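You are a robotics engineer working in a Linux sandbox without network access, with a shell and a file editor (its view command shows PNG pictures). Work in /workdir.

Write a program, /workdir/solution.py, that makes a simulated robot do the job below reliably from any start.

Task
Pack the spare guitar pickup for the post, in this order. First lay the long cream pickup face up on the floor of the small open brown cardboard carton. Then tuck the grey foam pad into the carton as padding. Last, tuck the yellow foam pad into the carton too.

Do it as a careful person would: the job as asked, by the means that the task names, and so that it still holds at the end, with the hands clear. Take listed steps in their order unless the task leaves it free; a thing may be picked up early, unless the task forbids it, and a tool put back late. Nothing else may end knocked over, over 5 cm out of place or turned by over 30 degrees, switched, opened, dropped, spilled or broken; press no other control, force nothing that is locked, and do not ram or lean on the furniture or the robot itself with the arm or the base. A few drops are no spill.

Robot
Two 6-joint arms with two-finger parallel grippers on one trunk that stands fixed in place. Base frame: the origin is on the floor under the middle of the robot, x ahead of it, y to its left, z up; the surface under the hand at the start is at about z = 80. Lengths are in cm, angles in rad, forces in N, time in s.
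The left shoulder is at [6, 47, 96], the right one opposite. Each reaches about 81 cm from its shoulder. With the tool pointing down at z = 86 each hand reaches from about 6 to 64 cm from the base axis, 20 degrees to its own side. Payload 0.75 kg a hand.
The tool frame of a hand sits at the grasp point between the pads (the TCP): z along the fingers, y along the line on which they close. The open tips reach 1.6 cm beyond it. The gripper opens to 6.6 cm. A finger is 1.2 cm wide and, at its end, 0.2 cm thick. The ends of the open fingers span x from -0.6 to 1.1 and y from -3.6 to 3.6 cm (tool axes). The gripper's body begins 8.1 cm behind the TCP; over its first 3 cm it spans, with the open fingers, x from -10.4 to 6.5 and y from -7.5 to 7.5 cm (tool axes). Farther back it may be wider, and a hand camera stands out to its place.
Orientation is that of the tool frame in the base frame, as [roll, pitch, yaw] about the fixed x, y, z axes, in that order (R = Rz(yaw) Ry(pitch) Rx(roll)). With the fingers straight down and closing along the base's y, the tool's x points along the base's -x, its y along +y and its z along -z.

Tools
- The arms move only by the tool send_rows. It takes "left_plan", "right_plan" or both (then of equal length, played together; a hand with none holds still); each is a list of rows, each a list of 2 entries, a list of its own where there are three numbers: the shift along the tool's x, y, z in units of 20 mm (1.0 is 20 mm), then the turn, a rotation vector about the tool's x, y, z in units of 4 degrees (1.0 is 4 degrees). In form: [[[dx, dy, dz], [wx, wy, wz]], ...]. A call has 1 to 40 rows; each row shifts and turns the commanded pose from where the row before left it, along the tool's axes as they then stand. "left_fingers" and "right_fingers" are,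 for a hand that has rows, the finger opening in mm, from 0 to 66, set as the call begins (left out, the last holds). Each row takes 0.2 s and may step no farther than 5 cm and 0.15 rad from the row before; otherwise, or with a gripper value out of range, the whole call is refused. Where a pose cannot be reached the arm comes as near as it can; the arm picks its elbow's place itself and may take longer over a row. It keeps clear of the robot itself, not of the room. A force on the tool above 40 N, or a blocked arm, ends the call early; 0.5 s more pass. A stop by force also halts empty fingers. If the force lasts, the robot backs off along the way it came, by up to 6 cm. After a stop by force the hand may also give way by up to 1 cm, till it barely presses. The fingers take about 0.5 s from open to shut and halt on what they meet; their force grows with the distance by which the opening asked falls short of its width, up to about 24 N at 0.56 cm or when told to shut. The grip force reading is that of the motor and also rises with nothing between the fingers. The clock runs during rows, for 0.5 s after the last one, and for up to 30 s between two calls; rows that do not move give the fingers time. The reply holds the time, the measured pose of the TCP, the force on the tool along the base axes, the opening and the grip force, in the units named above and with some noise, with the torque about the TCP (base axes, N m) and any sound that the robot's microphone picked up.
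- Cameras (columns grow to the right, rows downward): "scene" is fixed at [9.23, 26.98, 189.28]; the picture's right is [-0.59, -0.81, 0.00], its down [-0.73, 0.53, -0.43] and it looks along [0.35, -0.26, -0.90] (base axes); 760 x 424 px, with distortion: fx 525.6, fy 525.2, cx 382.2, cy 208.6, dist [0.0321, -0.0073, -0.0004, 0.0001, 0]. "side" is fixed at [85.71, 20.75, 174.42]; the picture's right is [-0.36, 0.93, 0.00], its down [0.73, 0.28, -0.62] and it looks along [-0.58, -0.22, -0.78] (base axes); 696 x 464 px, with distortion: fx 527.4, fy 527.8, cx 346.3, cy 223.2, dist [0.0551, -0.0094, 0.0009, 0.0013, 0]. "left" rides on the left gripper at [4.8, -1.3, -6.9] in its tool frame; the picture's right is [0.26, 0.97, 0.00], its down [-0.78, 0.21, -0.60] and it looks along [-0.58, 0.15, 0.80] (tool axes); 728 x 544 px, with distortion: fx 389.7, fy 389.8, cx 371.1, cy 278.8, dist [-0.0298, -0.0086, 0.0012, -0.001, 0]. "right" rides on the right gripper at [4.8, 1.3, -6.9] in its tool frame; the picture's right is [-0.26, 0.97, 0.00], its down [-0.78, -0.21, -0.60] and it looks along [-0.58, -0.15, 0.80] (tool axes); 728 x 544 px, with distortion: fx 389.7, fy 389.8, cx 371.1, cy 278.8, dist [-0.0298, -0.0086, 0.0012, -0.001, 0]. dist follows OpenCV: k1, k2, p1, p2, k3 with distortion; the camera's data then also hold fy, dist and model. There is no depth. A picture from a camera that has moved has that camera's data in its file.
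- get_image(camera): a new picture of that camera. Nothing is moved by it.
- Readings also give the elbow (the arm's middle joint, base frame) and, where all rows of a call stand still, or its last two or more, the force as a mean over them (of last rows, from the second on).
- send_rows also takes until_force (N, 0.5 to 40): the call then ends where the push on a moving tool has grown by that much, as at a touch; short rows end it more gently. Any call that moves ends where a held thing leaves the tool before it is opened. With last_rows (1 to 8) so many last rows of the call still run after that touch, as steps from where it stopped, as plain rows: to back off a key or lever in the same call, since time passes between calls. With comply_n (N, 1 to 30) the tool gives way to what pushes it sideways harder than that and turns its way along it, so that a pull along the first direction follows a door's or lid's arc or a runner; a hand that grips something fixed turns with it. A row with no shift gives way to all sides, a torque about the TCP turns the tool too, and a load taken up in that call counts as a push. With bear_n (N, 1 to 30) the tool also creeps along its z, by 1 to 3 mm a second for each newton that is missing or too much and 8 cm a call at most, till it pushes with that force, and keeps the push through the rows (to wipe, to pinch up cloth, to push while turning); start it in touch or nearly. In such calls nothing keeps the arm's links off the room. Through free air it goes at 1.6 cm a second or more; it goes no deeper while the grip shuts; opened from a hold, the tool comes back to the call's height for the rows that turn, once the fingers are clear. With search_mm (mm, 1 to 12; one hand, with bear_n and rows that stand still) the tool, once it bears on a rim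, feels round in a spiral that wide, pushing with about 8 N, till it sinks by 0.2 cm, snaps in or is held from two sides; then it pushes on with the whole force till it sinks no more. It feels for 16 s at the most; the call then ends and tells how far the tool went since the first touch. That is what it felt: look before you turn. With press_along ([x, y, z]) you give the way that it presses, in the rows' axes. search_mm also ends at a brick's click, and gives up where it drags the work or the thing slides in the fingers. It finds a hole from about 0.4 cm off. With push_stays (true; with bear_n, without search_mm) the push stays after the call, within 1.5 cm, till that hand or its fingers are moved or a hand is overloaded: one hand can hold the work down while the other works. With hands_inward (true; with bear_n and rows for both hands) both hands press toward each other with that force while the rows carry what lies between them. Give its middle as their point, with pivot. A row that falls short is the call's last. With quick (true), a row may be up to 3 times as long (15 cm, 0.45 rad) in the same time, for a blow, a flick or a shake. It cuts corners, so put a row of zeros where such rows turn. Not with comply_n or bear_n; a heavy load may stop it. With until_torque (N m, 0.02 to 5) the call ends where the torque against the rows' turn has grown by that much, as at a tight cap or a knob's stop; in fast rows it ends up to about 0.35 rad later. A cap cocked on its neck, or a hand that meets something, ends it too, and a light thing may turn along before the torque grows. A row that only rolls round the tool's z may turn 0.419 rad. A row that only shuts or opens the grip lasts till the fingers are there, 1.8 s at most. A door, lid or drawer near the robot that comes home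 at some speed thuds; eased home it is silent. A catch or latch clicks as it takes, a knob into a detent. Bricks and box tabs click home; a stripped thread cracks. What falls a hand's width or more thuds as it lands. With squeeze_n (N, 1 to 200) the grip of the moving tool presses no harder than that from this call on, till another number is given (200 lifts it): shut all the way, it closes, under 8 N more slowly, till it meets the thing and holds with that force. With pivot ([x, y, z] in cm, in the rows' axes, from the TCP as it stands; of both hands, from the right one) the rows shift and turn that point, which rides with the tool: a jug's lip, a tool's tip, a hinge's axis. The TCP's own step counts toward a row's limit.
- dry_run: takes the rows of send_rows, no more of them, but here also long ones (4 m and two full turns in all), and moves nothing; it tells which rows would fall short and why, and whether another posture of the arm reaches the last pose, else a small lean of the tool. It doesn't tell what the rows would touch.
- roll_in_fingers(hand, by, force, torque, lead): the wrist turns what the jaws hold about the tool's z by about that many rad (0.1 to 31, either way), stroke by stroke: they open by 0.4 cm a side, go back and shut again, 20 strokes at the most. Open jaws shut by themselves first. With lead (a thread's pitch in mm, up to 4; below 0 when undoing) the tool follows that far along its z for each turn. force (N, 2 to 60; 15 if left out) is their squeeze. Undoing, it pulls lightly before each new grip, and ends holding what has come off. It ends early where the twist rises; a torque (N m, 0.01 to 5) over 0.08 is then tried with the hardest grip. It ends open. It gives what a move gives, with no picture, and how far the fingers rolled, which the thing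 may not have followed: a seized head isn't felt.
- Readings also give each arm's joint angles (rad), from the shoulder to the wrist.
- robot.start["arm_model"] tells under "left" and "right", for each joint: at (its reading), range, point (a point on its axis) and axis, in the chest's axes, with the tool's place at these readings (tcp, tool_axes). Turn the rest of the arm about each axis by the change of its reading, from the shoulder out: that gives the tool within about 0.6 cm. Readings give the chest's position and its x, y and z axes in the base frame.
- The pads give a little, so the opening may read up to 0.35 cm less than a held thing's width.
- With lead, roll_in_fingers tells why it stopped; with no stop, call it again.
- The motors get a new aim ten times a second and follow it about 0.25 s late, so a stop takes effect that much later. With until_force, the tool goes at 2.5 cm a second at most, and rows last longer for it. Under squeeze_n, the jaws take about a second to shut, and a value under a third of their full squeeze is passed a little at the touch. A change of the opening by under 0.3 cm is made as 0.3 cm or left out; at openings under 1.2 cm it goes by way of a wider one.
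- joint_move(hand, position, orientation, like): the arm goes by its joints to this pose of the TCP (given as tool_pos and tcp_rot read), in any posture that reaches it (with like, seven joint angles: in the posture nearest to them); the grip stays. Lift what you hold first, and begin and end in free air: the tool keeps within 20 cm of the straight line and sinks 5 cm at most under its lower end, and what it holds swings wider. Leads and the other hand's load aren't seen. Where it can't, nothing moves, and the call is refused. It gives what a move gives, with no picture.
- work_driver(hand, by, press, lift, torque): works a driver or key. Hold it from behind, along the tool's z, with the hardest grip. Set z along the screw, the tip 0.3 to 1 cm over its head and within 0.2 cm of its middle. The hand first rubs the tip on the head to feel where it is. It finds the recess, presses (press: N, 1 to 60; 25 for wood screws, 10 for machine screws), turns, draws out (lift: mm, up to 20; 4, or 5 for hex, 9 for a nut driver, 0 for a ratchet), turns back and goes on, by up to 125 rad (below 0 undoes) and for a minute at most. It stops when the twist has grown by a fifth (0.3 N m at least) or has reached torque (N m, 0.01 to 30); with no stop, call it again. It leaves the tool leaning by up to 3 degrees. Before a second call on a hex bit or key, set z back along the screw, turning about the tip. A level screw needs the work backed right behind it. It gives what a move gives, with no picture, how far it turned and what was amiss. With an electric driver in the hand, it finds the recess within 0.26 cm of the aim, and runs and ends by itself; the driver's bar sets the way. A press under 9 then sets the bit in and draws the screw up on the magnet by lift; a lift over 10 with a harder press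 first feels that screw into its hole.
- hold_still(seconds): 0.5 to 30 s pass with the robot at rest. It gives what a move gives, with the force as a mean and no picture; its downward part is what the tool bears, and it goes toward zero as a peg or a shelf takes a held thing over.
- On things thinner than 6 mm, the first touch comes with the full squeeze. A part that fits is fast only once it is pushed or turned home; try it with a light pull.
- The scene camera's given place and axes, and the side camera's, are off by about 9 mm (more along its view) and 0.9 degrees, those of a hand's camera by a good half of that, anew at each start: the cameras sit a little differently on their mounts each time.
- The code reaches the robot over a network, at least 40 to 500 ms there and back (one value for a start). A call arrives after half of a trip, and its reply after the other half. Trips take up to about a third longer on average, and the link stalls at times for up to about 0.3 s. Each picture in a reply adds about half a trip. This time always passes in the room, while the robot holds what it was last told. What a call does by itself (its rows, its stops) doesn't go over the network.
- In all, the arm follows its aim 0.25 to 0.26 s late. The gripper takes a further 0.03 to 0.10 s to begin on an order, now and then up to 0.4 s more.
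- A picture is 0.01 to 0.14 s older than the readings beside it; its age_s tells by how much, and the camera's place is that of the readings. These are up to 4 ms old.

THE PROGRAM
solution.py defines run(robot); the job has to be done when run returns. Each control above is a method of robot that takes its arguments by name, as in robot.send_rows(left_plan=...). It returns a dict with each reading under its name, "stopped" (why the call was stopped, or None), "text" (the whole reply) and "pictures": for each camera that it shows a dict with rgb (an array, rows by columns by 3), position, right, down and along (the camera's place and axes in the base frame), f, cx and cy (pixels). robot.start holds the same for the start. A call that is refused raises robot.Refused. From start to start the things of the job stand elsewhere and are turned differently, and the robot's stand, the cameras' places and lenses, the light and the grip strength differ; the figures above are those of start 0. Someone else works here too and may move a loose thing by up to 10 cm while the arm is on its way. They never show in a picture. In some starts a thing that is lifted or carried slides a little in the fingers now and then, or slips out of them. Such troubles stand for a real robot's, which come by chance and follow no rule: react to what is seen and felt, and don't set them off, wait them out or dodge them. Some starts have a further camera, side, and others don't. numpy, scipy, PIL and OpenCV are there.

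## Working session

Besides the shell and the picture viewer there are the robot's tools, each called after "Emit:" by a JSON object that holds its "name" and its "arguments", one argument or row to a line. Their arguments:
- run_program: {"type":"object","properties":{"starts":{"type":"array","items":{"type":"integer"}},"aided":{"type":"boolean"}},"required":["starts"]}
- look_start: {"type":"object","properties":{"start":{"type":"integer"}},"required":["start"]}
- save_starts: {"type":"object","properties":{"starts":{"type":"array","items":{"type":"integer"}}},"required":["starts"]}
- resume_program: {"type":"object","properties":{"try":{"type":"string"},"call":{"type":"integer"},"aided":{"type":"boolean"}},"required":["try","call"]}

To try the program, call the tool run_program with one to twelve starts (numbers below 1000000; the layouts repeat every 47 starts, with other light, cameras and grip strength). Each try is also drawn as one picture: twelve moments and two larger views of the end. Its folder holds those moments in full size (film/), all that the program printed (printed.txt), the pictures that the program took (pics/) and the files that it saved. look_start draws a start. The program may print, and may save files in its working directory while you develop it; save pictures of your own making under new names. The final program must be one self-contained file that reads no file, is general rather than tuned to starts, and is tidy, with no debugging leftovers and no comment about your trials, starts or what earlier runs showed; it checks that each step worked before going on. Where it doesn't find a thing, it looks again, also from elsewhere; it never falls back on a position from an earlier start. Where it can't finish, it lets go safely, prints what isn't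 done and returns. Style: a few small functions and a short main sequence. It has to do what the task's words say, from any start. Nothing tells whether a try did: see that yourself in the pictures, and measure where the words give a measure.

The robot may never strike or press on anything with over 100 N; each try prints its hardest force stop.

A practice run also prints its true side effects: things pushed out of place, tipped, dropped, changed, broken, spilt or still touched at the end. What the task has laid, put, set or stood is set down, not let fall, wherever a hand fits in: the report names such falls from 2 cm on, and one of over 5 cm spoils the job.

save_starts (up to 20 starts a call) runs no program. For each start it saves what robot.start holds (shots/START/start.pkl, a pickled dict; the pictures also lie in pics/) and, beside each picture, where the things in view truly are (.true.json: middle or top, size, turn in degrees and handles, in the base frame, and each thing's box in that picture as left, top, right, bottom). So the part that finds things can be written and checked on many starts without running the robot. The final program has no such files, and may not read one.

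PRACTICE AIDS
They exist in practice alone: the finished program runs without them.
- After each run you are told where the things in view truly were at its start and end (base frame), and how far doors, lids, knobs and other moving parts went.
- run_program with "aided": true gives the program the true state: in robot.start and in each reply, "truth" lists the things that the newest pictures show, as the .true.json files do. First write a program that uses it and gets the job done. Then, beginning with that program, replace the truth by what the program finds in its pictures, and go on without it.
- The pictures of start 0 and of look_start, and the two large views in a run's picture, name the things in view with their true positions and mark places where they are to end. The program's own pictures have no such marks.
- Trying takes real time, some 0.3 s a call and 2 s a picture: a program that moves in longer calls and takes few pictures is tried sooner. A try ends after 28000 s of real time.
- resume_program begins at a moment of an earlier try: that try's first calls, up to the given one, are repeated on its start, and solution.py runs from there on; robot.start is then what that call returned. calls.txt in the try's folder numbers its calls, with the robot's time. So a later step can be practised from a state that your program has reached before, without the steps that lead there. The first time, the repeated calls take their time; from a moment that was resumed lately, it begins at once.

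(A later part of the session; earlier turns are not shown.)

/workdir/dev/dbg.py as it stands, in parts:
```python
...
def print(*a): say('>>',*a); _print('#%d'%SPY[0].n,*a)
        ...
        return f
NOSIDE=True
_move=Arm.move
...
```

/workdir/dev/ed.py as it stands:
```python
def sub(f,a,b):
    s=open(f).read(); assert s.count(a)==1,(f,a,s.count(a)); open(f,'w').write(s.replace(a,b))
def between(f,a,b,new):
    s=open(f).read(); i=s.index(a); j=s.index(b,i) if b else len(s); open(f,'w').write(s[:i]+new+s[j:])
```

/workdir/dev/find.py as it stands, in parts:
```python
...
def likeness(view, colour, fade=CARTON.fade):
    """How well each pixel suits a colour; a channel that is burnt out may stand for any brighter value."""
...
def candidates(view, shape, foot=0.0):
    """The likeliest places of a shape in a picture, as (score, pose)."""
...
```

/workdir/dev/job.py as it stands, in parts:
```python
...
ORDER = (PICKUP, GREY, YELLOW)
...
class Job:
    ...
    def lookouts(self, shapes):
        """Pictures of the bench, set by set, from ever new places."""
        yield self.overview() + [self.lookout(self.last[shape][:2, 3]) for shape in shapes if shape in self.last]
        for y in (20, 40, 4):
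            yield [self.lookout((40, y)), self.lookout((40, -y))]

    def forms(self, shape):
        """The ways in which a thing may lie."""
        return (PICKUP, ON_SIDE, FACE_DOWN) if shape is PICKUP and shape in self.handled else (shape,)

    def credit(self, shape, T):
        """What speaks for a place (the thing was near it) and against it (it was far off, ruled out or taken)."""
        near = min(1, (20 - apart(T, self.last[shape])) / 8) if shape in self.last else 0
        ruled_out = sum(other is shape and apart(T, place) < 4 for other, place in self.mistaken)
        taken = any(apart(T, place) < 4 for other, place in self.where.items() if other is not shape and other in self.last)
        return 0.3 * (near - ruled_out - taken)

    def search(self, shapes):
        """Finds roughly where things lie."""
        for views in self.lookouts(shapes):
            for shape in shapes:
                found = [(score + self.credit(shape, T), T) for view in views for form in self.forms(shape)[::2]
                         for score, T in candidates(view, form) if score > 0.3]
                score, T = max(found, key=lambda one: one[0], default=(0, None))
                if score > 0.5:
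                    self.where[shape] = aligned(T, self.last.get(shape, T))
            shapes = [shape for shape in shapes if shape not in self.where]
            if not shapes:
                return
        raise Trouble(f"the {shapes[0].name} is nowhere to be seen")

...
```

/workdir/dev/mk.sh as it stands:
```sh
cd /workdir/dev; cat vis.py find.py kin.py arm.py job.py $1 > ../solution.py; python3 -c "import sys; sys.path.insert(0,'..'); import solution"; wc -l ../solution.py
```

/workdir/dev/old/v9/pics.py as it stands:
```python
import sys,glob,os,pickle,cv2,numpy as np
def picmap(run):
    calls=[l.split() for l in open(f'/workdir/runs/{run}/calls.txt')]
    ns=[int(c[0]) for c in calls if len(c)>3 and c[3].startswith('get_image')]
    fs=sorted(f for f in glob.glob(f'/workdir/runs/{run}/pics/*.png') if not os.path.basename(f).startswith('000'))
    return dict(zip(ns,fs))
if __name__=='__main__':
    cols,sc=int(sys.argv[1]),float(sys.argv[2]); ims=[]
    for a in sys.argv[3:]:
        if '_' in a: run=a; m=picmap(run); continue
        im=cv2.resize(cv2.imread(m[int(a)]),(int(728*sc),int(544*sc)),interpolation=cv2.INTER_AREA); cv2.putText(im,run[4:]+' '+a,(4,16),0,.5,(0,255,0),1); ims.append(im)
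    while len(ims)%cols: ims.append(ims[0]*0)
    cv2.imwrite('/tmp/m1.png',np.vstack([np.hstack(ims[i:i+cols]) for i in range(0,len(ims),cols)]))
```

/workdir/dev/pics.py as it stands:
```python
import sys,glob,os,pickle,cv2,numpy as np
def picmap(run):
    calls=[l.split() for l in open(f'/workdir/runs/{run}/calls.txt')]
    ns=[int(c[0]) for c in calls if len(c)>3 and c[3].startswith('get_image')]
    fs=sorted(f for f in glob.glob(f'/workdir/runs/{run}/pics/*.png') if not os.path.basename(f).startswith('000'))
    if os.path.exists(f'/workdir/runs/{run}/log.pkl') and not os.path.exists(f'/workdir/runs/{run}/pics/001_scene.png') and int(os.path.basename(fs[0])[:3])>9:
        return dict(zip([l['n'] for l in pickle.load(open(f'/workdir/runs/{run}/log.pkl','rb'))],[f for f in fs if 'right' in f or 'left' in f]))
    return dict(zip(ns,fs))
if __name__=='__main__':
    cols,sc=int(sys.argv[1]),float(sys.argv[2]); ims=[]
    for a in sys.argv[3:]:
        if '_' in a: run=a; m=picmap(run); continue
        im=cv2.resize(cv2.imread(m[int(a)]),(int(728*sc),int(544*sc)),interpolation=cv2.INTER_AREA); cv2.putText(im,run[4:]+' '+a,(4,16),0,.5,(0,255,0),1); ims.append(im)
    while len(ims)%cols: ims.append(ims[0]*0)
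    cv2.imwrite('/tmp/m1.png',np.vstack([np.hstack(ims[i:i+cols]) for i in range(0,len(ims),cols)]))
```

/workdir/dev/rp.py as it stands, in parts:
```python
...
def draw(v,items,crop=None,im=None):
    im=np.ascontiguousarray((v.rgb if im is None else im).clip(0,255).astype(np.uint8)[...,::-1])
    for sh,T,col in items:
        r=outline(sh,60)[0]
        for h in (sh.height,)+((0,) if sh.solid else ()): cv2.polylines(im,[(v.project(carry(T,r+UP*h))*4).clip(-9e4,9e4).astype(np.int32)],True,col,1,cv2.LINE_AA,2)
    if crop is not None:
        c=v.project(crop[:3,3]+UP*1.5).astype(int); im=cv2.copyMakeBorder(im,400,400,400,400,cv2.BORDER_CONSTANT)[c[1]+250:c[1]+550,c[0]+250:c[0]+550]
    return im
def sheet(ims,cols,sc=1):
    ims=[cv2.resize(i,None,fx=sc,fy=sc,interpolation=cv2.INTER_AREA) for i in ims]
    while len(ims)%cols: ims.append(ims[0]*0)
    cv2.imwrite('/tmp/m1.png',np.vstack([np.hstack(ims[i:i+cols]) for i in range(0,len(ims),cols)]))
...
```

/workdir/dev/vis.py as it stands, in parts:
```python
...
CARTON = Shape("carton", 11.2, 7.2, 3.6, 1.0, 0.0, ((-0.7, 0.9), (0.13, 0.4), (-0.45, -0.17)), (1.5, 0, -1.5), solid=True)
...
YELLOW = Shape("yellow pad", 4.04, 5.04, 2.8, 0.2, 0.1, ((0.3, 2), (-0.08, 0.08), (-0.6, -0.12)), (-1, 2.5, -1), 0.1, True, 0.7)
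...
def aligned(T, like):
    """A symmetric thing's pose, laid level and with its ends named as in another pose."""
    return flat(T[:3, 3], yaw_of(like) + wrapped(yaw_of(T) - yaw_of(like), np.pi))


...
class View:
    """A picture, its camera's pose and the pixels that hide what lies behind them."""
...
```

```bash
cd /workdir; for p in "14 2[6-9]|30" "17 10[0-4]" "19 (9|1[0-9]|2[0-6])"; do set -- $p; echo "## $1"; grep -E "^#($2) " runs/018_start$1/log.txt | grep -E "rec |where|==" | cut -c1-130; done; cd dev; python3 pics.py 2 0.6 018_start14 30 018_start17 104 018_start19 13 18; cp /tmp/m1.png /tmp/m2.png
```

```text
## 14
#26 t48    fit rec pickup [39.77 -7.39 80.01] yaw 49 tilt 0.6 e1.00 s1.00 seen1.00 col0.77
#26 t48 == pick_up right pickup 
#28 t50    fit rec pickup [39.75 -7.23 79.98] yaw 49 tilt 0.1 e1.00 s1.00 seen1.00 col0.85
#30 t52    fit rec pickup None
#30 t52 >> Trying again: the pickup is not where it was
#30 t52 == recover
## 17
#100 t144    fit rec carton [49.51 -4.23 80.39] yaw 101 tilt 0.6 e0.98 s1.00 seen1.00 col0.79
#100 t144 == fetch yellow pad
#104 t154    fit rec yellow pad None
#104 t154 >> Trying again: the yellow pad is not where it was
#104 t154 == recover
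## 19
#9 t14    fit rec pickup [ 35.11 -37.16  80.22] yaw -45 tilt 5.3 e0.95 s0.98 seen1.00 col0.76
#11 t16    fit rec pickup [ 35.07 -37.03  80.23] yaw -45 tilt 0.9 e1.00 s1.00 seen1.00 col0.76
#11 t16 == pick_up right pickup 
#13 t18    fit rec pickup None
#13 t18 >> Trying again: the pickup is not where it was
#13 t18 == recover
#14 t21 == survey pickup
#16 t23    fit rec carton [ 41.88 -22.46  80.06] yaw -17 tilt 0.2 e1.00 s1.00 seen1.00 col0.94
#16 t23 == fetch pickup
#18 t25    fit rec pickup None
#18 t25 >> Trying again: the pickup is not where it was
#18 t25 == recover
#19 t27 == survey pickup
#21 t30    fit rec carton [ 41.93 -22.46  80.05] yaw -17 tilt 0.1 e1.00 s1.00 seen1.00 col0.95
#21 t30 == fetch pickup
#21 t30 == search 
#26 t38    where {'carton': array([ 41.93, -22.46]), 'grey pad': array([27. , -8.5]), 'yellow pad': array([ 26.75, -47.5 ]), 'pick
```

View /tmp/m2.png

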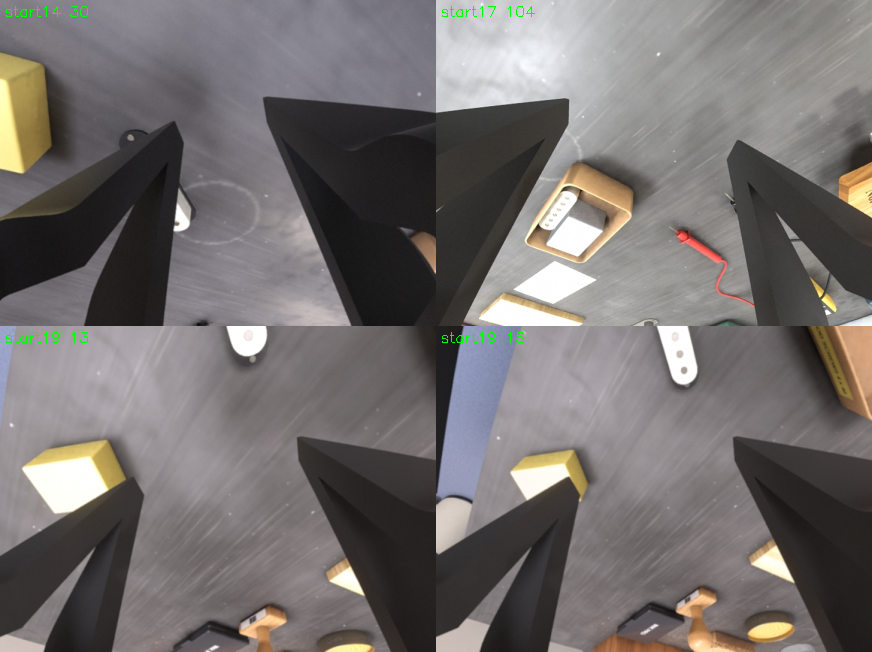

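```bash
cd /workdir; grep -E "where|^#10[0-9] " runs/018_start17/log.txt | cut -c1-220; cd dev; python3 - <<'E'
from rp import *
import glob
fs_=sorted(glob.glob('/workdir/runs/018_start17/pics/*scene.png')); print(fs_[:3])
f=fs_[1]; p=json.load(open(f[:-4]+'.json')); p['rgb']=cv2.imread(f)[...,::-1]; v=View(p)
for sh in (CARTON,)+ORDER: print(sh.name,[(round(float(s),2),T[:2,3]) for s,T in candidates(v,sh)])
print(v.bench)
like=likeness(v,YELLOW.colour); sheet([draw(v,[]),draw(v,[],im=np.dstack([like*255]*3))],2,.8)
E
```

```text
#3 t6    where {'carton': array([49.75, -4.75]), 'pickup': array([ 26.25, -21.5 ]), 'grey pad': array([46. ,  9.5]), 'yellow pad': array([46. ,  9.5])}
#100 t144    fit rec carton [49.51 -4.23 80.39] yaw 101 tilt 0.6 e0.98 s1.00 seen1.00 col0.79
#100 t144 == fetch yellow pad
#101 t149    r to [ 23.98 -49.99 100.  ] err [-0.51  0.03  0.36] rot 1.3 tilt 0 F [11.  0.  3.] o 6.55 0.1
#103 t154    l to [44.48 11.48 91.  ] err [-0.06 -0.14 -0.23] rot 0.5 tilt 0 F [-18.  17.  -5.] o 6.55 0.2
#104 t154    fit rec yellow pad None
#104 t154 >> Trying again: the yellow pad is not where it was
#104 t154 == recover
#105 t155    l to [44.42 11.34 90.77] err [ 0.01 -0.02  0.02] rot 0.0 tilt 0 F [-16.  16.  -4.] o 6.55 0.0
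#105 t155 == survey yellow pad
#106 t159    l to [ 24.    50.01 100.  ] err [-0.19 -0.04  0.26] rot 1.7 tilt 0 F [11.  0.  3.] o 6.55 0.1
#107 t164    r to [48.95 -8.75 90.54] err [-0.03 -0.2   0.1 ] rot 0.2 tilt 16 F [-16. -14.  -3.] o 6.55 0.0
#108 t164    fit rec carton [49.45 -4.29 80.38] yaw 101 tilt 0.7 e0.98 s1.00 seen1.00 col0.68
#108 t164 == fetch yellow pad
#108 t164 == search 
#109 t168    r to [ 23.98 -49.99 100.  ] err [-0.45 -0.02  0.1 ] rot 1.2 tilt 0 F [12.  0.  4.] o 6.55 0.1
#110 t168    where {'carton': array([49.45, -4.29]), 'yellow pad': array([ 35. , -16.5])}
['/workdir/runs/018_start17/pics/000_scene.png', '/workdir/runs/018_start17/pics/004_scene.png', '/workdir/runs/018_start17/pics/067_scene.png']
carton [(0.96, array([49.75, -4.75])), (0.32, array([ 52.25, -57.25])), (0.15, array([ 55. , -28.5]))]
pickup [(0.77, array([ 26.25, -21.5 ])), (0.53, array([46. ,  9.5])), (0.42, array([ 57., -44.]))]
grey pad [(0.96, array([46. ,  9.5])), (0.43, array([ 35.  , -16.25])), (0.39, array([ 56.5, -37. ]))]
yellow pad [(0.85, array([46. ,  9.5])), (0.8, array([ 35. , -16.5])), (0.37, array([ 55.5 , -34.25]))]
[130.91 132.38 135.17]
```

View /tmp/m1.png

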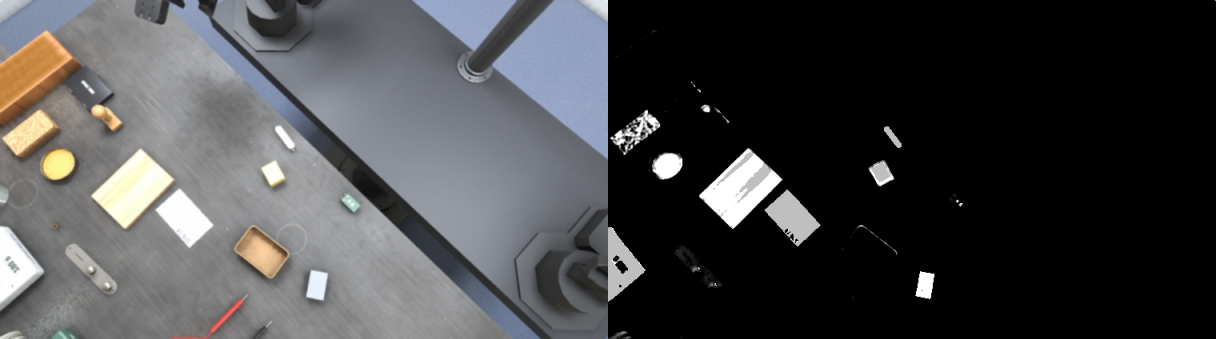

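```bash
cd /workdir/dev; python3 - <<'E'
from ed import *
between('job.py','        for views in self.lookouts(shapes):','            shapes = [shape for shape in shapes if','''        for views in self.lookouts(shapes):
            found = [(score, shape, T) for shape in shapes for form in self.forms(shape)[::2] for view in views
                     for score, T in candidates(view, form) if score > 0.3]
            while found:
                score, shape, T = max(found, key=lambda one: one[0] + self.credit(*one[1:]))
                if score + self.credit(shape, T) > 0.5:
                    self.where[shape] = aligned(T, self.last.get(shape, T))
                found = [one for one in found if one[1] is not shape]
''')
sub('job.py','if other is not shape and other in self.last)','if other is not shape)')
sub('dbg.py','NOSIDE=True','NOSIDE=False')
E
sh mk.sh dbg.py
```

```text
1051 ../solution.py
```

Emit:
{"name": "run_program", "arguments": {
  "starts": [23,24,25,26,27,28,29,30],
  "aided": true
}}

```text
start 23: the program ran to its end; ended at 165 s after 136 calls; force stops 0; side effects: none; picture: runs/019_start23/film.png
truly, at the start (base frame, cm): cream spare pickup middle [38.1, -8.6, 80.7], turned -138.0 degrees; screw box top [50.6, -10.1, 80.4], turned -147.0 degrees; grey foam cleaning pad middle [43.4, 12.3, 81.4]; open screw carton middle [50.6, -10.1, 81.8], turned -147.0 degrees; yellow foam wax applicator middle [47.3, -31.0, 81.4]; nine volt battery middle [36.5, -1.1, 80.8], turned -90.0 degrees; third tuning peg middle [64.8, 31.7, 83.3], turned to 0.0 degrees (shut 0.0, open 360.0); red test probe middle [69.5, 10.0, 80.6], turned -90.0 degrees; black test probe middle [69.5, 18.0, 80.6], turned -90.0 degrees; third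 string post middle [67.9, 31.7, 85.7], turned to 0.0 degrees (shut 0.0, open 360.0); second tuning peg middle [64.8, 35.1, 83.3], turned to 0.0 degrees (shut 0.0, open 360.0); white index card middle [63.0, -14.0, 80.0], turned -90.0 degrees
truly, at the end (base frame, cm): cream spare pickup middle [50.8, -12.6, 81.1], turned -151.0 degrees; screw box top [50.6, -10.1, 80.4], turned -151.0 degrees; grey foam cleaning pad middle [48.3, -10.2, 81.8]; open screw carton middle [50.6, -10.1, 81.8], turned -151.0 degrees; yellow foam wax applicator middle [53.1, -7.8, 82.0]; ink pad lid middle [58.5, -56.5, 81.4], turned to -0.0 degrees (shut 0.0, open 115.0); rubber stamp middle [60.0, -46.0, 83.9], turned -90.0 degrees; black ink pad middle [58.7, -56.5, 80.6], turned -90.0 degrees
truly, parts that move: third tuning peg turns from 0 (shut) to 360 (open) degrees: 0 at the start, 0 to 0 on the way, 0 at the end; third string post turns from 0 (shut) to 360 (open) degrees: 0 at the start, 0 to 0 on the way, 0 at the end; second tuning peg turns from 0 (shut) to 360 (open) degrees: 0 at the start, 0 to 0 on the way, 0 at the end; ink pad lid turns from 0 (shut) to 115 (open) degrees: -0 at the start, -0 to -0 on the way, -0 at the end; control plate tone knob turns from 0 (shut) to 300 (open) degrees: 0 at the start, 0 to 0 on the way, 0 at the end; control plate volume knob turns from 0 (shut) to 300 (open) degrees: 0 at the start, 0 to 0 on the way, 0 at the end; sixth string post turns from 0 (shut) to 360 (open) degrees: -0 at the start, -0 to -0 on the way, -0 at the end; second string post turns from 0 (shut) to 360 (open) degrees: 0 at the start, 0 to 0 on the way, 0 at the end
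end t165 right TRUTH carton [ 50.6 -10.1] 29 z81.8 | pick [-1.04  2.28] z81.1 yaw0 top81.9 0 | grey [-2.06 -1.03] z81.8 yaw2 top83.2  | yell [ 3.3 -0.8] z82.0 yaw-1 top83.6

start 24: the program ran to its end; ended at 198 s after 132 calls; force stops 0; side effects: none; picture: runs/019_start24/film.png
truly, at the start (base frame, cm): cream spare pickup middle [25.7, 5.9, 80.7], turned -120.0 degrees; screw box top [41.0, 0.4, 80.4], turned -8.0 degrees; grey foam cleaning pad middle [41.0, 11.4, 81.4]; open screw carton middle [41.0, 0.4, 81.8], turned -8.0 degrees; yellow foam wax applicator middle [28.1, -14.5, 81.4]; nine volt battery middle [31.5, 12.9, 80.8], turned -90.0 degrees; third tuning peg middle [59.8, 26.7, 83.3], turned to 0.0 degrees (shut 0.0, open 360.0); third string post middle [62.9, 26.7, 85.7], turned to 0.0 degrees (shut 0.0, open 360.0); second tuning peg middle [59.8, 30.1, 83.3], turned to 0.0 degrees (shut 0.0, open 360.0); second string post middle [62.9, 30.1, 85.7], turned to 0.0 degrees (shut 0.0, open 360.0); first tuning peg middle [59.8, 33.5, 83.3], turned to 0.0 degrees (shut 0.0, open 360.0); black test probe middle [64.5, 13.0, 80.6], turned -90.0 degrees; red test probe middle [64.5, 5.0, 80.6], turned -90.0 degrees; first string post middle [62.9, 33.5, 85.7], turned to 0.0 degrees (shut 0.0, open 360.0); sixth string post middle [67.1, 26.7, 85.7], turned to -0.0 degrees (shut 0.0, open 360.0); fifth string post middle [67.1, 30.1, 85.7], turned to -0.0 degrees (shut 0.0, open 360.0)
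truly, at the end (base frame, cm): cream spare pickup middle [39.3, 3.9, 81.1], turned -7.0 degrees; screw box top [40.0, 1.5, 80.4], turned -8.0 degrees; grey foam cleaning pad middle [37.6, 0.7, 81.8]; open screw carton middle [40.0, 1.5, 81.8], turned -8.0 degrees; yellow foam wax applicator middle [42.9, 0.2, 81.9]; rubber stamp middle [55.0, -51.0, 83.9], turned -90.0 degrees; ink pad lid middle [53.5, -61.5, 81.4], turned to -0.0 degrees (shut 0.0, open 115.0); black ink pad middle [53.7, -61.5, 80.6], turned -90.0 degrees; nine volt battery middle [31.5, 12.9, 80.8], turned -90.0 degrees; first tuning peg middle [59.8, 33.5, 83.3], turned to 0.0 degrees (shut 0.0, open 360.0); second tuning peg middle [59.8, 30.1, 83.3], turned to 0.0 degrees (shut 0.0, open 360.0); first string post middle [62.9, 33.5, 85.7], turned to 0.0 degrees (shut 0.0, open 360.0)
truly, parts that move: third tuning peg turns from 0 (shut) to 360 (open) degrees: 0 at the start, 0 to 0 on the way, 0 at the end; third string post turns from 0 (shut) to 360 (open) degrees: 0 at the start, 0 to 0 on the way, 0 at the end; second tuning peg turns from 0 (shut) to 360 (open) degrees: 0 at the start, 0 to 0 on the way, 0 at the end; second string post turns from 0 (shut) to 360 (open) degrees: 0 at the start, 0 to 0 on the way, 0 at the end; first tuning peg turns from 0 (shut) to 360 (open) degrees: 0 at the start, 0 to 0 on the way, 0 at the end; first string post turns from 0 (shut) to 360 (open) degrees: 0 at the start, 0 to 0 on the way, 0 at the end; sixth string post turns from 0 (shut) to 360 (open) degrees: -0 at the start, -0 to -0 on the way, -0 at the end; fifth string post turns from 0 (shut) to 360 (open) degrees: -0 at the start, -0 to -0 on the way, -0 at the end
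end t198 left TRUTH carton [40.   1.5] -8 z81.8 | pick [-1.03  2.28] z81.1 yaw1 top81.9 0 | grey [-2.27 -1.13] z81.8 yaw-1 top83.2  | yell [ 3.05 -0.88] z81.9 yaw2 top83.4

start 25: the program ran to its end; ended at 217 s after 131 calls; force stops 0; side effects: none; picture: runs/019_start25/film.png
truly, at the start (base frame, cm): cream spare pickup middle [31.5, -17.6, 80.7], turned -54.0 degrees; screw box top [42.3, -1.3, 80.4], turned -139.0 degrees; grey foam cleaning pad middle [36.5, 28.2, 81.4]; open screw carton middle [42.3, -1.3, 81.8], turned -139.0 degrees; yellow foam wax applicator middle [41.2, -15.6, 81.4]; nine volt battery middle [31.5, 9.4, 80.8], turned -90.0 degrees; third tuning peg middle [59.8, 21.7, 83.3], turned to 0.0 degrees (shut 0.0, open 360.0); third string post middle [62.9, 21.7, 85.7], turned to 0.0 degrees (shut 0.0, open 360.0); second tuning peg middle [59.8, 25.1, 83.3], turned to 0.0 degrees (shut 0.0, open 360.0); second string post middle [62.9, 25.1, 85.7], turned to 0.0 degrees (shut 0.0, open 360.0); first tuning peg middle [59.8, 28.5, 83.3], turned to 0.0 degrees (shut 0.0, open 360.0); white index card middle [58.0, -24.0, 80.0], turned -90.0 degrees; black test probe middle [64.5, 8.0, 80.6], turned -90.0 degrees; first string post middle [62.9, 28.5, 85.7], turned to 0.0 degrees (shut 0.0, open 360.0); sixth string post middle [67.1, 21.7, 85.7], turned to -0.0 degrees (shut 0.0, open 360.0); red test probe middle [64.5, 0.0, 80.6], turned -90.0 degrees
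truly, at the end (base frame, cm): cream spare pickup middle [43.2, -4.3, 81.1], turned -146.0 degrees; screw box top [42.7, -1.9, 80.4], turned -145.0 degrees; grey foam cleaning pad middle [40.3, -2.2, 81.8]; open screw carton middle [42.7, -1.9, 81.8], turned -145.0 degrees; yellow foam wax applicator middle [44.8, 0.6, 82.0]; rubber stamp middle [55.0, -56.0, 83.9], turned -90.0 degrees; ink pad lid middle [53.5, -66.5, 81.4], turned to -0.0 degrees (shut 0.0, open 115.0); black ink pad middle [53.7, -66.5, 80.6], turned -90.0 degrees; maple finish sample middle [62.0, -38.0, 80.6], turned -86.0 degrees
truly, parts that move: third tuning peg turns from 0 (shut) to 360 (open) degrees: 0 at the start, 0 to 0 on the way, 0 at the end; third string post turns from 0 (shut) to 360 (open) degrees: 0 at the start, 0 to 0 on the way, 0 at the end; second tuning peg turns from 0 (shut) to 360 (open) degrees: 0 at the start, 0 to 0 on the way, 0 at the end; second string post turns from 0 (shut) to 360 (open) degrees: 0 at the start, 0 to 0 on the way, 0 at the end; first tuning peg turns from 0 (shut) to 360 (open) degrees: 0 at the start, 0 to 0 on the way, 0 at the end; first string post turns from 0 (shut) to 360 (open) degrees: 0 at the start, 0 to 0 on the way, 0 at the end; sixth string post turns from 0 (shut) to 360 (open) degrees: -0 at the start, -0 to -0 on the way, -0 at the end; ink pad lid turns from 0 (shut) to 115 (open) degrees: -0 at the start, -0 to -0 on the way, -0 at the end
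end t217 right TRUTH carton [42.7 -1.9] 35 z81.8 | pick [-0.97  2.25] z81.1 yaw-1 top81.9 0 | grey [-2.14 -1.13] z81.8 yaw-0 top83.2  | yell [ 3.15 -0.84] z82.0 yaw0 top83.6

start 26: the program ran to its end; ended at 154 s after 123 calls; force stops 0; side effects: none; picture: runs/019_start26/film.png
truly, at the start (base frame, cm): cream spare pickup middle [29.4, -22.3, 80.7], turned 106.0 degrees; screw box top [40.2, -14.8, 80.4], turned -123.0 degrees; grey foam cleaning pad middle [41.1, -1.4, 81.4]; open screw carton middle [40.2, -14.8, 81.8], turned -123.0 degrees; yellow foam wax applicator middle [48.3, -44.7, 81.4]; nine volt battery middle [31.5, -9.1, 80.8], turned -90.0 degrees; rubber stamp middle [55.0, -51.0, 83.9], turned -90.0 degrees; white index card middle [58.0, -19.0, 80.0], turned -90.0 degrees; red test probe middle [64.5, 5.0, 80.6], turned -90.0 degrees; maple finish sample middle [62.0, -33.0, 80.6], turned -86.0 degrees; ink pad lid middle [53.5, -61.5, 81.4], turned to -0.0 degrees (shut 0.0, open 115.0); black ink pad middle [53.7, -61.5, 80.6], turned -90.0 degrees; black test probe middle [64.5, 13.0, 80.6], turned -90.0 degrees
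truly, at the end (base frame, cm): cream spare pickup middle [37.9, -14.7, 81.1], turned 56.0 degrees; screw box top [40.4, -15.0, 80.4], turned -123.0 degrees; grey foam cleaning pad middle [39.9, -17.5, 81.8]; open screw carton middle [40.4, -15.0, 81.8], turned -123.0 degrees; yellow foam wax applicator middle [42.7, -13.0, 82.0]; rubber stamp middle [55.0, -51.0, 83.9], turned -90.0 degrees; ink pad lid middle [53.5, -61.5, 81.4], turned to -0.0 degrees (shut 0.0, open 115.0); black ink pad middle [53.7, -61.5, 80.6], turned -90.0 degrees; first tuning peg middle [59.8, 33.5, 83.3], turned to 0.0 degrees (shut 0.0, open 360.0); second tuning peg middle [59.8, 30.1, 83.3], turned to 0.0 degrees (shut 0.0, open 360.0)
truly, parts that move: ink pad lid turns from 0 (shut) to 115 (open) degrees: -0 at the start, -0 to -0 on the way, -0 at the end; first tuning peg turns from 0 (shut) to 360 (open) degrees: 0 at the start, 0 to 0 on the way, 0 at the end; second tuning peg turns from 0 (shut) to 360 (open) degrees: 0 at the start, 0 to 0 on the way, 0 at the end; control plate tone knob turns from 0 (shut) to 300 (open) degrees: 0 at the start, 0 to 0 on the way, 0 at the end; control plate volume knob turns from 0 (shut) to 300 (open) degrees: 0 at the start, 0 to 0 on the way, 0 at the end; third tuning peg turns from 0 (shut) to 360 (open) degrees: 0 at the start, 0 to 0 on the way, 0 at the end; third string post turns from 0 (shut) to 360 (open) degrees: 0 at the start, 0 to 0 on the way, 0 at the end; sixth string post turns from 0 (shut) to 360 (open) degrees: -0 at the start, -0 to -0 on the way, -0 at the end
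end t154 right TRUTH carton [ 40.4 -15. ] 57 z81.8 | pick [-1.11  2.26] z81.1 yaw-1 top81.9 0 | grey [-2.37 -0.94] z81.8 yaw-0 top83.2  | yell [ 2.93 -0.84] z82.0 yaw1 top83.6

start 27: the program ran to its end; ended at 332 s after 208 calls; force stops 0; side effects: screw box was pushed out of place; picture: runs/019_start27/film.png
truly, at the start (base frame, cm): cream spare pickup middle [34.6, 13.1, 80.7], turned -71.0 degrees; screw box top [45.8, 4.4, 80.4], turned 85.0 degrees; grey foam cleaning pad middle [35.1, 33.7, 81.4]; open screw carton middle [45.8, 4.4, 81.8], turned 85.0 degrees; yellow foam wax applicator middle [48.2, -13.3, 81.4]; nine volt battery middle [31.5, 21.3, 80.8], turned -90.0 degrees; third tuning peg middle [59.8, 26.7, 83.3], turned to 0.0 degrees (shut 0.0, open 360.0); second tuning peg middle [59.8, 30.1, 83.3], turned to 0.0 degrees (shut 0.0, open 360.0); white index card middle [58.0, -19.0, 80.0], turned -90.0 degrees; first tuning peg middle [59.8, 33.5, 83.3], turned to 0.0 degrees (shut 0.0, open 360.0); third string post middle [62.9, 26.7, 85.7], turned to 0.0 degrees (shut 0.0, open 360.0); second string post middle [62.9, 30.1, 85.7], turned to 0.0 degrees (shut 0.0, open 360.0); first string post middle [62.9, 33.5, 85.7], turned to 0.0 degrees (shut 0.0, open 360.0); sixth string post middle [67.1, 26.7, 85.7], turned to -0.0 degrees (shut 0.0, open 360.0); fifth string post middle [67.1, 30.1, 85.7], turned to -0.0 degrees (shut 0.0, open 360.0); fourth string post middle [67.1, 33.5, 85.7], turned to -0.0 degrees (shut 0.0, open 360.0)
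truly, at the end (base frame, cm): cream spare pickup middle [30.1, 8.5, 81.2], turned -53.0 degrees; screw box top [32.4, 9.1, 80.4], turned 130.0 degrees; grey foam cleaning pad middle [31.7, 11.4, 81.8]; open screw carton middle [32.4, 9.1, 81.8], turned 130.0 degrees; yellow foam wax applicator middle [34.9, 7.5, 81.8]; rubber stamp middle [55.0, -51.0, 83.9], turned -90.0 degrees; nine volt battery middle [31.5, 21.3, 80.8], turned -90.0 degrees; ink pad lid middle [53.5, -61.5, 81.4], turned to -0.0 degrees (shut 0.0, open 115.0); black ink pad middle [53.7, -61.5, 80.6], turned -90.0 degrees; first tuning peg middle [59.8, 33.5, 83.3], turned to 0.0 degrees (shut 0.0, open 360.0); second tuning peg middle [59.8, 30.1, 83.3], turned to 0.0 degrees (shut 0.0, open 360.0)
truly, parts that move: third tuning peg turns from 0 (shut) to 360 (open) degrees: 0 at the start, 0 to 0 on the way, 0 at the end; second tuning peg turns from 0 (shut) to 360 (open) degrees: 0 at the start, 0 to 0 on the way, 0 at the end; first tuning peg turns from 0 (shut) to 360 (open) degrees: 0 at the start, 0 to 0 on the way, 0 at the end; third string post turns from 0 (shut) to 360 (open) degrees: 0 at the start, 0 to 0 on the way, 0 at the end; second string post turns from 0 (shut) to 360 (open) degrees: 0 at the start, 0 to 0 on the way, 0 at the end; first string post turns from 0 (shut) to 360 (open) degrees: 0 at the start, 0 to 0 on the way, 0 at the end; sixth string post turns from 0 (shut) to 360 (open) degrees: -0 at the start, -0 to -0 on the way, -0 at the end; fifth string post turns from 0 (shut) to 360 (open) degrees: -0 at the start, -0 to -0 on the way, -0 at the end
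#17 Trying again: the left arm stopped: stopped in row 7 (left hand): the held thing left the tool; the commanded pose is now the measured one
#172 Trying again: the carton is not where it was
#181 Trying again: the carton is not where it was
#190 Trying again: the carton is not where it was
end t332 left TRUTH carton [32.4  9.1] -50 z81.8 | pick [-1.02  2.15] z81.2 yaw-3 top81.9 1 | grey [-2.21 -0.94] z81.8 yaw-0 top83.2  | yell [ 2.83 -0.89] z81.8 yaw-2 top83.4

start 28: the program ran to its end; ended at 171 s after 132 calls; force stops 0; side effects: none; picture: runs/019_start28/film.png
truly, at the start (base frame, cm): cream spare pickup middle [39.0, -23.5, 80.7], turned -37.0 degrees; screw box top [41.1, -5.0, 80.4], turned 59.0 degrees; grey foam cleaning pad middle [44.8, 7.7, 81.4]; open screw carton middle [41.1, -5.0, 81.8], turned 59.0 degrees; yellow foam wax applicator middle [37.9, -31.5, 81.4]; nine volt battery middle [31.5, -7.2, 80.8], turned -90.0 degrees; rubber stamp middle [55.0, -46.0, 83.9], turned -90.0 degrees; ink pad lid middle [53.5, -56.5, 81.4], turned to -0.0 degrees (shut 0.0, open 115.0); black ink pad middle [53.7, -56.5, 80.6], turned -90.0 degrees; maple finish sample middle [62.0, -28.0, 80.6], turned -86.0 degrees; red test probe middle [64.5, 10.0, 80.6], turned -90.0 degrees; white index card middle [58.0, -14.0, 80.0], turned -90.0 degrees; open wax tin middle [71.0, -45.0, 81.0], turned -105.0 degrees; black test probe middle [64.5, 18.0, 80.6], turned -90.0 degrees; third tuning peg middle [59.8, 31.7, 83.3], turned to 0.0 degrees (shut 0.0, open 360.0); sanding block middle [71.0, -56.0, 81.5], turned 0.0 degrees
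truly, at the end (base frame, cm): cream spare pickup middle [38.1, -4.7, 81.1], turned 58.0 degrees; screw box top [40.5, -5.0, 80.4], turned 59.0 degrees; grey foam cleaning pad middle [40.3, -7.4, 81.8]; open screw carton middle [40.5, -5.0, 81.8], turned 59.0 degrees; yellow foam wax applicator middle [42.9, -2.8, 81.8]; ink pad lid middle [53.5, -56.5, 81.4], turned to -0.0 degrees (shut 0.0, open 115.0); rubber stamp middle [55.0, -46.0, 83.9], turned -90.0 degrees; black ink pad middle [53.7, -56.5, 80.6], turned -90.0 degrees; first tuning peg middle [59.9, 38.5, 83.3], turned to 0.0 degrees (shut 0.0, open 360.0); second tuning peg middle [59.9, 35.1, 83.3], turned to 0.0 degrees (shut 0.0, open 360.0); third tuning peg middle [59.8, 31.7, 83.3], turned to 0.0 degrees (shut 0.0, open 360.0); second string post middle [62.9, 35.1, 85.7], turned to 0.0 degrees (shut 0.0, open 360.0)
truly, parts that move: ink pad lid turns from 0 (shut) to 115 (open) degrees: -0 at the start, -0 to -0 on the way, -0 at the end; third tuning peg turns from 0 (shut) to 360 (open) degrees: 0 at the start, 0 to 0 on the way, 0 at the end; first tuning peg turns from 0 (shut) to 360 (open) degrees: 0 at the start, 0 to 0 on the way, 0 at the end; second tuning peg turns from 0 (shut) to 360 (open) degrees: 0 at the start, 0 to 0 on the way, 0 at the end; first string post turns from 0 (shut) to 360 (open) degrees: 0 at the start, 0 to 0 on the way, 0 at the end; second string post turns from 0 (shut) to 360 (open) degrees: 0 at the start, 0 to 0 on the way, 0 at the end; control plate tone knob turns from 0 (shut) to 300 (open) degrees: 0 at the start, 0 to 0 on the way, 0 at the end; control plate volume knob turns from 0 (shut) to 300 (open) degrees: 0 at the start, 0 to 0 on the way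, 0 at the end
end t171 right TRUTH carton [40.5 -5. ] 59 z81.8 | pick [-0.98  2.21] z81.1 yaw-1 top81.9 0 | grey [-2.16 -1.06] z81.8 yaw-6 top83.2  | yell [ 3.12 -0.92] z81.8 yaw1 top83.3

start 29: the program ran to its end; ended at 242 s after 184 calls; force stops 0; side effects: none; picture: runs/019_start29/film.png
truly, at the start (base frame, cm): cream spare pickup middle [26.3, -22.7, 80.7], turned 56.0 degrees; screw box top [47.0, 2.3, 80.4], turned 111.0 degrees; grey foam cleaning pad middle [32.7, 19.2, 81.4]; open screw carton middle [47.0, 2.3, 81.8], turned 111.0 degrees; yellow foam wax applicator middle [35.6, -28.7, 81.4]; nine volt battery middle [31.5, 3.6, 80.8], turned -90.0 degrees; white index card middle [58.0, -14.0, 80.0], turned -90.0 degrees; maple finish sample middle [62.0, -28.0, 80.6], turned -86.0 degrees
truly, at the end (base frame, cm): cream spare pickup middle [43.9, 3.2, 81.1], turned 108.0 degrees; screw box top [46.3, 3.1, 80.4], turned 109.0 degrees; grey foam cleaning pad middle [46.6, 5.6, 81.8]; open screw carton middle [46.3, 3.1, 81.8], turned 109.0 degrees; yellow foam wax applicator middle [48.1, 0.3, 82.0]; ink pad lid middle [53.5, -56.5, 81.4], turned to -0.0 degrees (shut 0.0, open 115.0); rubber stamp middle [55.0, -46.0, 83.9], turned -90.0 degrees; black ink pad middle [53.7, -56.5, 80.6], turned -90.0 degrees; first tuning peg middle [59.8, 38.5, 83.3], turned to 0.0 degrees (shut 0.0, open 360.0); second tuning peg middle [59.8, 35.1, 83.3], turned to 0.0 degrees (shut 0.0, open 360.0); third tuning peg middle [59.8, 31.7, 83.3], turned to 0.0 degrees (shut 0.0, open 360.0)
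truly, parts that move: first tuning peg turns from 0 (shut) to 360 (open) degrees: 0 at the start, 0 to 0 on the way, 0 at the end; second tuning peg turns from 0 (shut) to 360 (open) degrees: 0 at the start, 0 to 0 on the way, 0 at the end; first string post turns from 0 (shut) to 360 (open) degrees: 0 at the start, 0 to 0 on the way, 0 at the end; third tuning peg turns from 0 (shut) to 360 (open) degrees: 0 at the start, 0 to 0 on the way, 0 at the end; second string post turns from 0 (shut) to 360 (open) degrees: 0 at the start, 0 to 0 on the way, 0 at the end; ink pad lid turns from 0 (shut) to 115 (open) degrees: -0 at the start, -0 to -0 on the way, -0 at the end; third string post turns from 0 (shut) to 360 (open) degrees: 0 at the start, 0 to 0 on the way, 0 at the end; sixth string post turns from 0 (shut) to 360 (open) degrees: -0 at the start, -0 to -0 on the way, -0 at the end
#34 Trying again: the pickup is not where it was
end t242 left TRUTH carton [46.3  3.1] -71 z81.8 | pick [-0.88  2.24] z81.1 yaw-1 top81.9 0 | grey [-2.27 -1.1 ] z81.8 yaw2 top83.2  | yell [ 3.23 -0.79] z82.0 yaw-1 top83.5

start 30: the program ran to its end; ended at 232 s after 163 calls; force stops 0; side effects: none; picture: runs/019_start30/film.png
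truly, at the start (base frame, cm): cream spare pickup middle [32.5, -16.7, 80.7], turned -114.0 degrees; screw box top [53.8, -12.6, 80.4], turned -102.0 degrees; grey foam cleaning pad middle [54.0, 4.8, 81.4]; open screw carton middle [53.8, -12.6, 81.8], turned -102.0 degrees; yellow foam wax applicator middle [47.4, -35.4, 81.4]; nine volt battery middle [36.5, -5.2, 80.8], turned -90.0 degrees; red test probe middle [69.5, 5.0, 80.6], turned -90.0 degrees; third tuning peg middle [64.8, 26.7, 83.3], turned to 0.0 degrees (shut 0.0, open 360.0); black test probe middle [69.5, 13.0, 80.6], turned -90.0 degrees; white index card middle [63.0, -19.0, 80.0], turned -90.0 degrees; third string post middle [67.9, 26.7, 85.7], turned to 0.0 degrees (shut 0.0, open 360.0); second tuning peg middle [64.8, 30.1, 83.3], turned to 0.0 degrees (shut 0.0, open 360.0); second string post middle [67.9, 30.1, 85.7], turned to 0.0 degrees (shut 0.0, open 360.0)
truly, at the end (base frame, cm): cream spare pickup middle [45.0, -17.8, 81.1], turned -101.0 degrees; screw box top [47.5, -17.2, 80.4], turned -101.0 degrees; grey foam cleaning pad middle [47.9, -19.4, 81.8]; open screw carton middle [47.5, -17.2, 81.8], turned -101.0 degrees; yellow foam wax applicator middle [48.9, -14.3, 81.8]; rubber stamp middle [60.0, -51.0, 83.9], turned -90.0 degrees; ink pad lid middle [58.5, -61.5, 81.4], turned to -0.0 degrees (shut 0.0, open 115.0); black ink pad middle [58.7, -61.5, 80.6], turned -90.0 degrees
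truly, parts that move: third tuning peg turns from 0 (shut) to 360 (open) degrees: 0 at the start, 0 to 0 on the way, 0 at the end; third string post turns from 0 (shut) to 360 (open) degrees: 0 at the start, 0 to 0 on the way, 0 at the end; second tuning peg turns from 0 (shut) to 360 (open) degrees: 0 at the start, 0 to 0 on the way, 0 at the end; second string post turns from 0 (shut) to 360 (open) degrees: 0 at the start, 0 to 0 on the way, 0 at the end; ink pad lid turns from 0 (shut) to 115 (open) degrees: -0 at the start, -0 to -0 on the way, -0 at the end; control plate tone knob turns from 0 (shut) to 300 (open) degrees: 0 at the start, 0 to 0 on the way, 0 at the end; control plate volume knob turns from 0 (shut) to 300 (open) degrees: 0 at the start, 0 to 0 on the way, 0 at the end; sixth string post turns from 0 (shut) to 360 (open) degrees: -0 at the start, -0 to -0 on the way, -0 at the end
#24 Trying again: the carton is not where it was
end t232 right TRUTH carton [ 47.5 -17.2] 79 z81.8 | pick [-1.07  2.34] z81.1 yaw0 top81.9 0 | grey [-2.08 -0.81] z81.8 yaw-3 top83.2  | yell [ 3.11 -0.82] z81.8 yaw1 top83.3
```

```bash
cd /workdir; grep -E "TRUTH|==|>>" runs/019_start27/log.txt | sed 's/droop \[[^]]*\]//; s/array//g' | cut -c1-200 | awk 'NR>8' | head -70
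```

```text
#20 t32 == fetch pickup
#29 t47 == roll_over left  
#40 t63 == spot left   
#40 t63 == set_down left  
#45 t72    pic o 3.13 TRUTH carton [45.8  4.4] -95 z81.8 [[31.3, 12.2, 81.2], 28]
#49 t80 == pick_up left pickup 
#59 t91 == put_in pickup 
#59 t91 == hover left  
#67 t102    pic o 1.73 TRUTH carton [45.8  4.4] -95 z81.8 | pick [-0.75  0.57] z81.1 yaw-1 top81.9 1 [[45.3, 5.2, 81.1], 1]
#67 t102 == let_go left  
#69 t104    pic o 2.71 TRUTH carton [45.7  4.4] -95 z81.8 | pick [-0.75  0.57] z81.1 yaw0 top81.9 0 [[45.2, 5.2, 81.1], 0]
#70 t108 == survey pickup
#72 t110    lying pickup (([-0.82,  0.59,  0.54]), ([ 1., -0.]))  TRUTH carton [45.7  4.4] -95 z81.8 | pick [-0.75  0.57] z81.1 yaw-0 top81.9 0
#72 t110 == spread 
#77 t118    pic o 2.9 TRUTH carton [45.5  4.4] -95 z81.8 | pick [-0.7   2.27] z81.2 yaw-1 top81.9 1 
#79 t122 == survey pickup
#81 t124    lying pickup (([-0.68,  2.31,  0.45]), ([3., 0.]))  TRUTH carton [45.5  4.4] -95 z81.8 | pick [-0.7   2.27] z81.1 yaw-1 top81.9 0
#81 t124 == survey grey pad
#83 t126 == fetch grey pad
#85 t130 == pick_up left grey pad 
#95 t142 == put_in grey pad 
#95 t142 == hover left  
#103 t154    pic o 2.83 TRUTH carton [45.5  4.4] -95 z81.8 | pick [-0.7   2.27] z81.1 yaw-1 top81.9 0 | grey [-2.29 -0.9 ] z82.2 yaw-2 top83.6  
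#103 t154 == let_go left  
#105 t156    pic o 4.83 TRUTH carton [45.4  4.4] -94 z81.8 | pick [-0.54  2.24] z81.1 yaw0 top81.9 0 | grey [-2.14 -0.55] z81.8 yaw1 top83.2  
#106 t158 == survey grey pad
#108 t160    lying grey pad (([-2.3 , -0.89,  0.24]), ([1., 0.]))  TRUTH carton [45.1  4.5] -92 z81.8 | pick [-0.62  2.22] z81.1 yaw-1 top81.9 0 | grey [-2.23 -0.92] z81.8 yaw-0 top83.2 
#108 t160 == survey yellow pad
#110 t162 == fetch yellow pad
#115 t172 == pick_up right yellow pad 
#125 t184 == spot right   
#125 t184 == set_down right  
#130 t196    pic o 6.58 TRUTH carton [45.1  4.5] -92 z81.8 | pick [-0.62  2.22] z81.1 yaw-1 top81.9 0 | grey [-2.23 -0.92] z81.8 yaw-0 top83.2  
#134 t208 == pick_up left yellow pad 
#144 t219 == put_in yellow pad 
#144 t219 == hover left  
#152 t230    pic o 3.5 TRUTH carton [45.3  4.3] -92 z81.8 | pick [-0.62  2.32] z81.1 yaw0 top81.9 0 | grey [-2.23 -0.92] z81.8 yaw0 top83.2  | yell [ 3.19 -0.41] z82.5 yaw-2 top84.3  
#152 t230 == let_go left  
#154 t231    pic o 5.01 TRUTH carton [44.9  4.3] -93 z81.8 | pick [-0.68  2.24] z81.2 yaw0 top81.9 1 | grey [-2.25 -0.98] z81.9 yaw0 top83.3  | yell [ 3.06 -0.76] z82.7 yaw-0 top84.4  
#156 t234    pic o 5.11 TRUTH carton [44.6  4.5] -93 z82.3 | pick [-0.68  2.24] z81.6 yaw-1 top82.4 1 | grey [-2.25 -0.88] z82.3 yaw0 top83.7  | yell [ 3.06 -0.76] z83.1 yaw-2 top84.8  
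#159 t237    pic o 5.27 TRUTH carton [44.5  4.6] -93 z82.8 | pick [-0.99  2.15] z82.0 yaw-1 top82.8 3 | grey [-2.26 -1.08] z82.9 yaw0 top84.3  | yell [ 2.96 -0.76] z83.4 yaw-5 top85.4  
#162 t241    pic o 5.52 TRUTH carton [44.7  4.3] -90 z83.6 | pick [-1.1  2.1] z82.7 yaw-1 top83.6 6 | grey [-2.3 -1. ] z83.7 yaw0 top85.2  | yell [ 2.9 -0.8] z84.2 yaw-5 top86.3  
#165 t244    pic o 5.47 TRUTH carton [44.6  4.6] -91 z83.9 | pick [-1.06  2.22] z83.1 yaw-1 top84.0 5 | grey [-2.21 -0.76] z84.0 yaw-2 top85.5  | yell [ 2.89 -0.65] z84.6 yaw-6 top86.7  
#168 t248    pic o 5.5 TRUTH carton [44.6  4.6] -90 z84.7 | pick [-1.1  2.2] z83.8 yaw-1 top84.7 5 | grey [-2.3 -1. ] z84.7 yaw0 top86.2  | yell [ 2.9 -0.6] z85.4 yaw-6 top87.5  
#170 t252 == survey yellow pad
#172 t254 >> Trying again: the carton is not where it was
#172 t254 == recover
#173 t256 == survey yellow pad
#173 t256 == search 
#181 t274 >> Trying again: the carton is not where it was
#181 t274 == recover
#182 t276 == survey yellow pad
#182 t276 == search 
#190 t294 >> Trying again: the carton is not where it was
#190 t294 == recover
#191 t296 == survey yellow pad
#191 t296 == search 
#199 t314    lying yellow pad (([ 3.04, -1.14,  1.08]), ([  6., -15.]))  TRUTH carton [32.4  9.1] -50 z81.8 | pick [-1.1   2.08] z81.1 yaw-3 top81.9 0 | grey [-2.14 -0.88] z81.8 yaw-0 top83.2  | yell 
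#199 t314 == press yellow pad  
#203 t321    pic o 2.42 TRUTH carton [32.4  9.1] -50 z81.8 | pick [-1.1   2.08] z81.1 yaw-3 top81.9 0 | grey [-2.14 -0.88] z81.8 yaw-0 top83.2  | yell [ 3.05 -0.83] z81.5 yaw-5 top82.9  
#204 t324 == survey yellow pad
#206 t326    lying yellow pad (([ 2.77, -0.8 ,  0.63]), ([ 4., -0.]))  TRUTH carton [32.4  9.1] -50 z81.8 | pick [-1.02  2.15] z81.2 yaw-3 top81.9 1 | grey [-2.21 -0.94] z81.8 yaw-0 top83.2  | yell [ 
#206 t326 == recover
```

```bash
cd /workdir; grep -E "^#(14[4-9]|15[0-9]|16[0-9]|17[0-2]) " runs/019_start27/log.txt | grep -v -E "pic o|==" | cut -c1-150; cd dev; python3 pics.py 3 0.55 019_start27 152 154 156 159 168 172
```

```text
#144 t219    hold yellow pad [-0.12  0.37 -0.16] [ 2. -3.  1.] e0.73 s0.44 col0.89 in_hand [0.68 0.   3.3 ] true [ 0.14 -0.    2.35] 
#145 t222    l to [45.25  1.58 87.78] err [ 0.   -0.3   0.11] rot 0.3 tilt 18 F [ 19. -23.  -0.] o 3.5 2.5
#146 t222    hold yellow pad [-0.06 -0.4  -0.17] [-9. -7. -4.] e0.73 s0.38 col0.54 in_hand [0.68 0.   3.3 ] true [-0.02 -0.09  2.18] 
#146 t222    fit hover carton [44.87  4.82 80.  ] yaw -90 tilt 0.3 e1.00 s1.00 seen0.31
#147 t224    l to [44.97  1.84 86.19] err [ 0.01 -0.29  0.14] rot 0.6 tilt 18 F [ 18. -21.  -1.] o 3.5 2.2
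#148 t224    hold yellow pad [-0.03 -0.4  -0.18] [-10.  -8.  -4.] e0.69 s0.48 col0.55 in_hand [0.68 0.   3.3 ] true [ 0.02 -0.11  2.2 ] 
#148 t224    fit hover carton [44.95  4.82 80.02] yaw -89 tilt 0.4 e0.00 s1.00 seen0.28
#149 t226    l to [45.07  1.84 84.41] err [-0.15 -0.08 -0.2 ] rot 0.5 tilt 18 F [ 2. -3.  5.] o 3.5 2.1
#150 t228    l to [45.57  1.65 83.96] err [-0.03 -0.16  0.23] rot 0.1 tilt 18 F [-18.  21.  -1.] o 3.5 2.5
#151 t230    l to [45.57  1.65 82.92] err [ 0.02 -0.03  0.07] rot 0.2 tilt 18 F [-5.  4.  3.] o 3.5 2.1
#153 t231    l to [45.49  1.61 82.98] err [ 0.04  0.1  -0.11] rot 0.2 tilt 18 F [-5.  6.  2.] o 5.01 0.1
#155 t234    l to [45.27  1.74 83.58] err [-0.07  0.16 -0.3 ] rot 0.7 tilt 18 F [ 18. -20.  -4.] o 5.11 0.2
#158 t237    l to [45.07  1.87 84.18] err [-0.04  0.1  -0.29] rot 0.5 tilt 18 F [ 18. -20.  -5.] o 5.27 0.1
#161 t241    l to [45.07  2.   84.78] err [ 0.04 -0.1   0.06] rot 0.3 tilt 18 F [ 4. -6. -7.] o 5.52 0.0
#164 t244    l to [44.99  2.13 85.38] err [-0.02  0.02 -0.19] rot 0.2 tilt 18 F [ 19. -21.  -3.] o 5.47 0.0
#167 t248    l to [44.9   2.26 85.98] err [ 0.01 -0.03 -0.04] rot 0.2 tilt 18 F [ -2.   1. -11.] o 5.5 0.1
#170 t252    l to [44.89  2.27 86.02] err [ 0.05  0.04 -0.16] rot 0.2 tilt 18 F [ 19. -22.  -1.] o 5.01 0.0
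#171 t254    l to [44.32  8.84 90.43] err [-0.01  0.06 -0.01] rot 0.1 tilt 11 F [ 19. -18.  -3.] o 5.89 0.1
#172 t254    fit rec carton None
#172 t254 >> Trying again: the carton is not where it was
```

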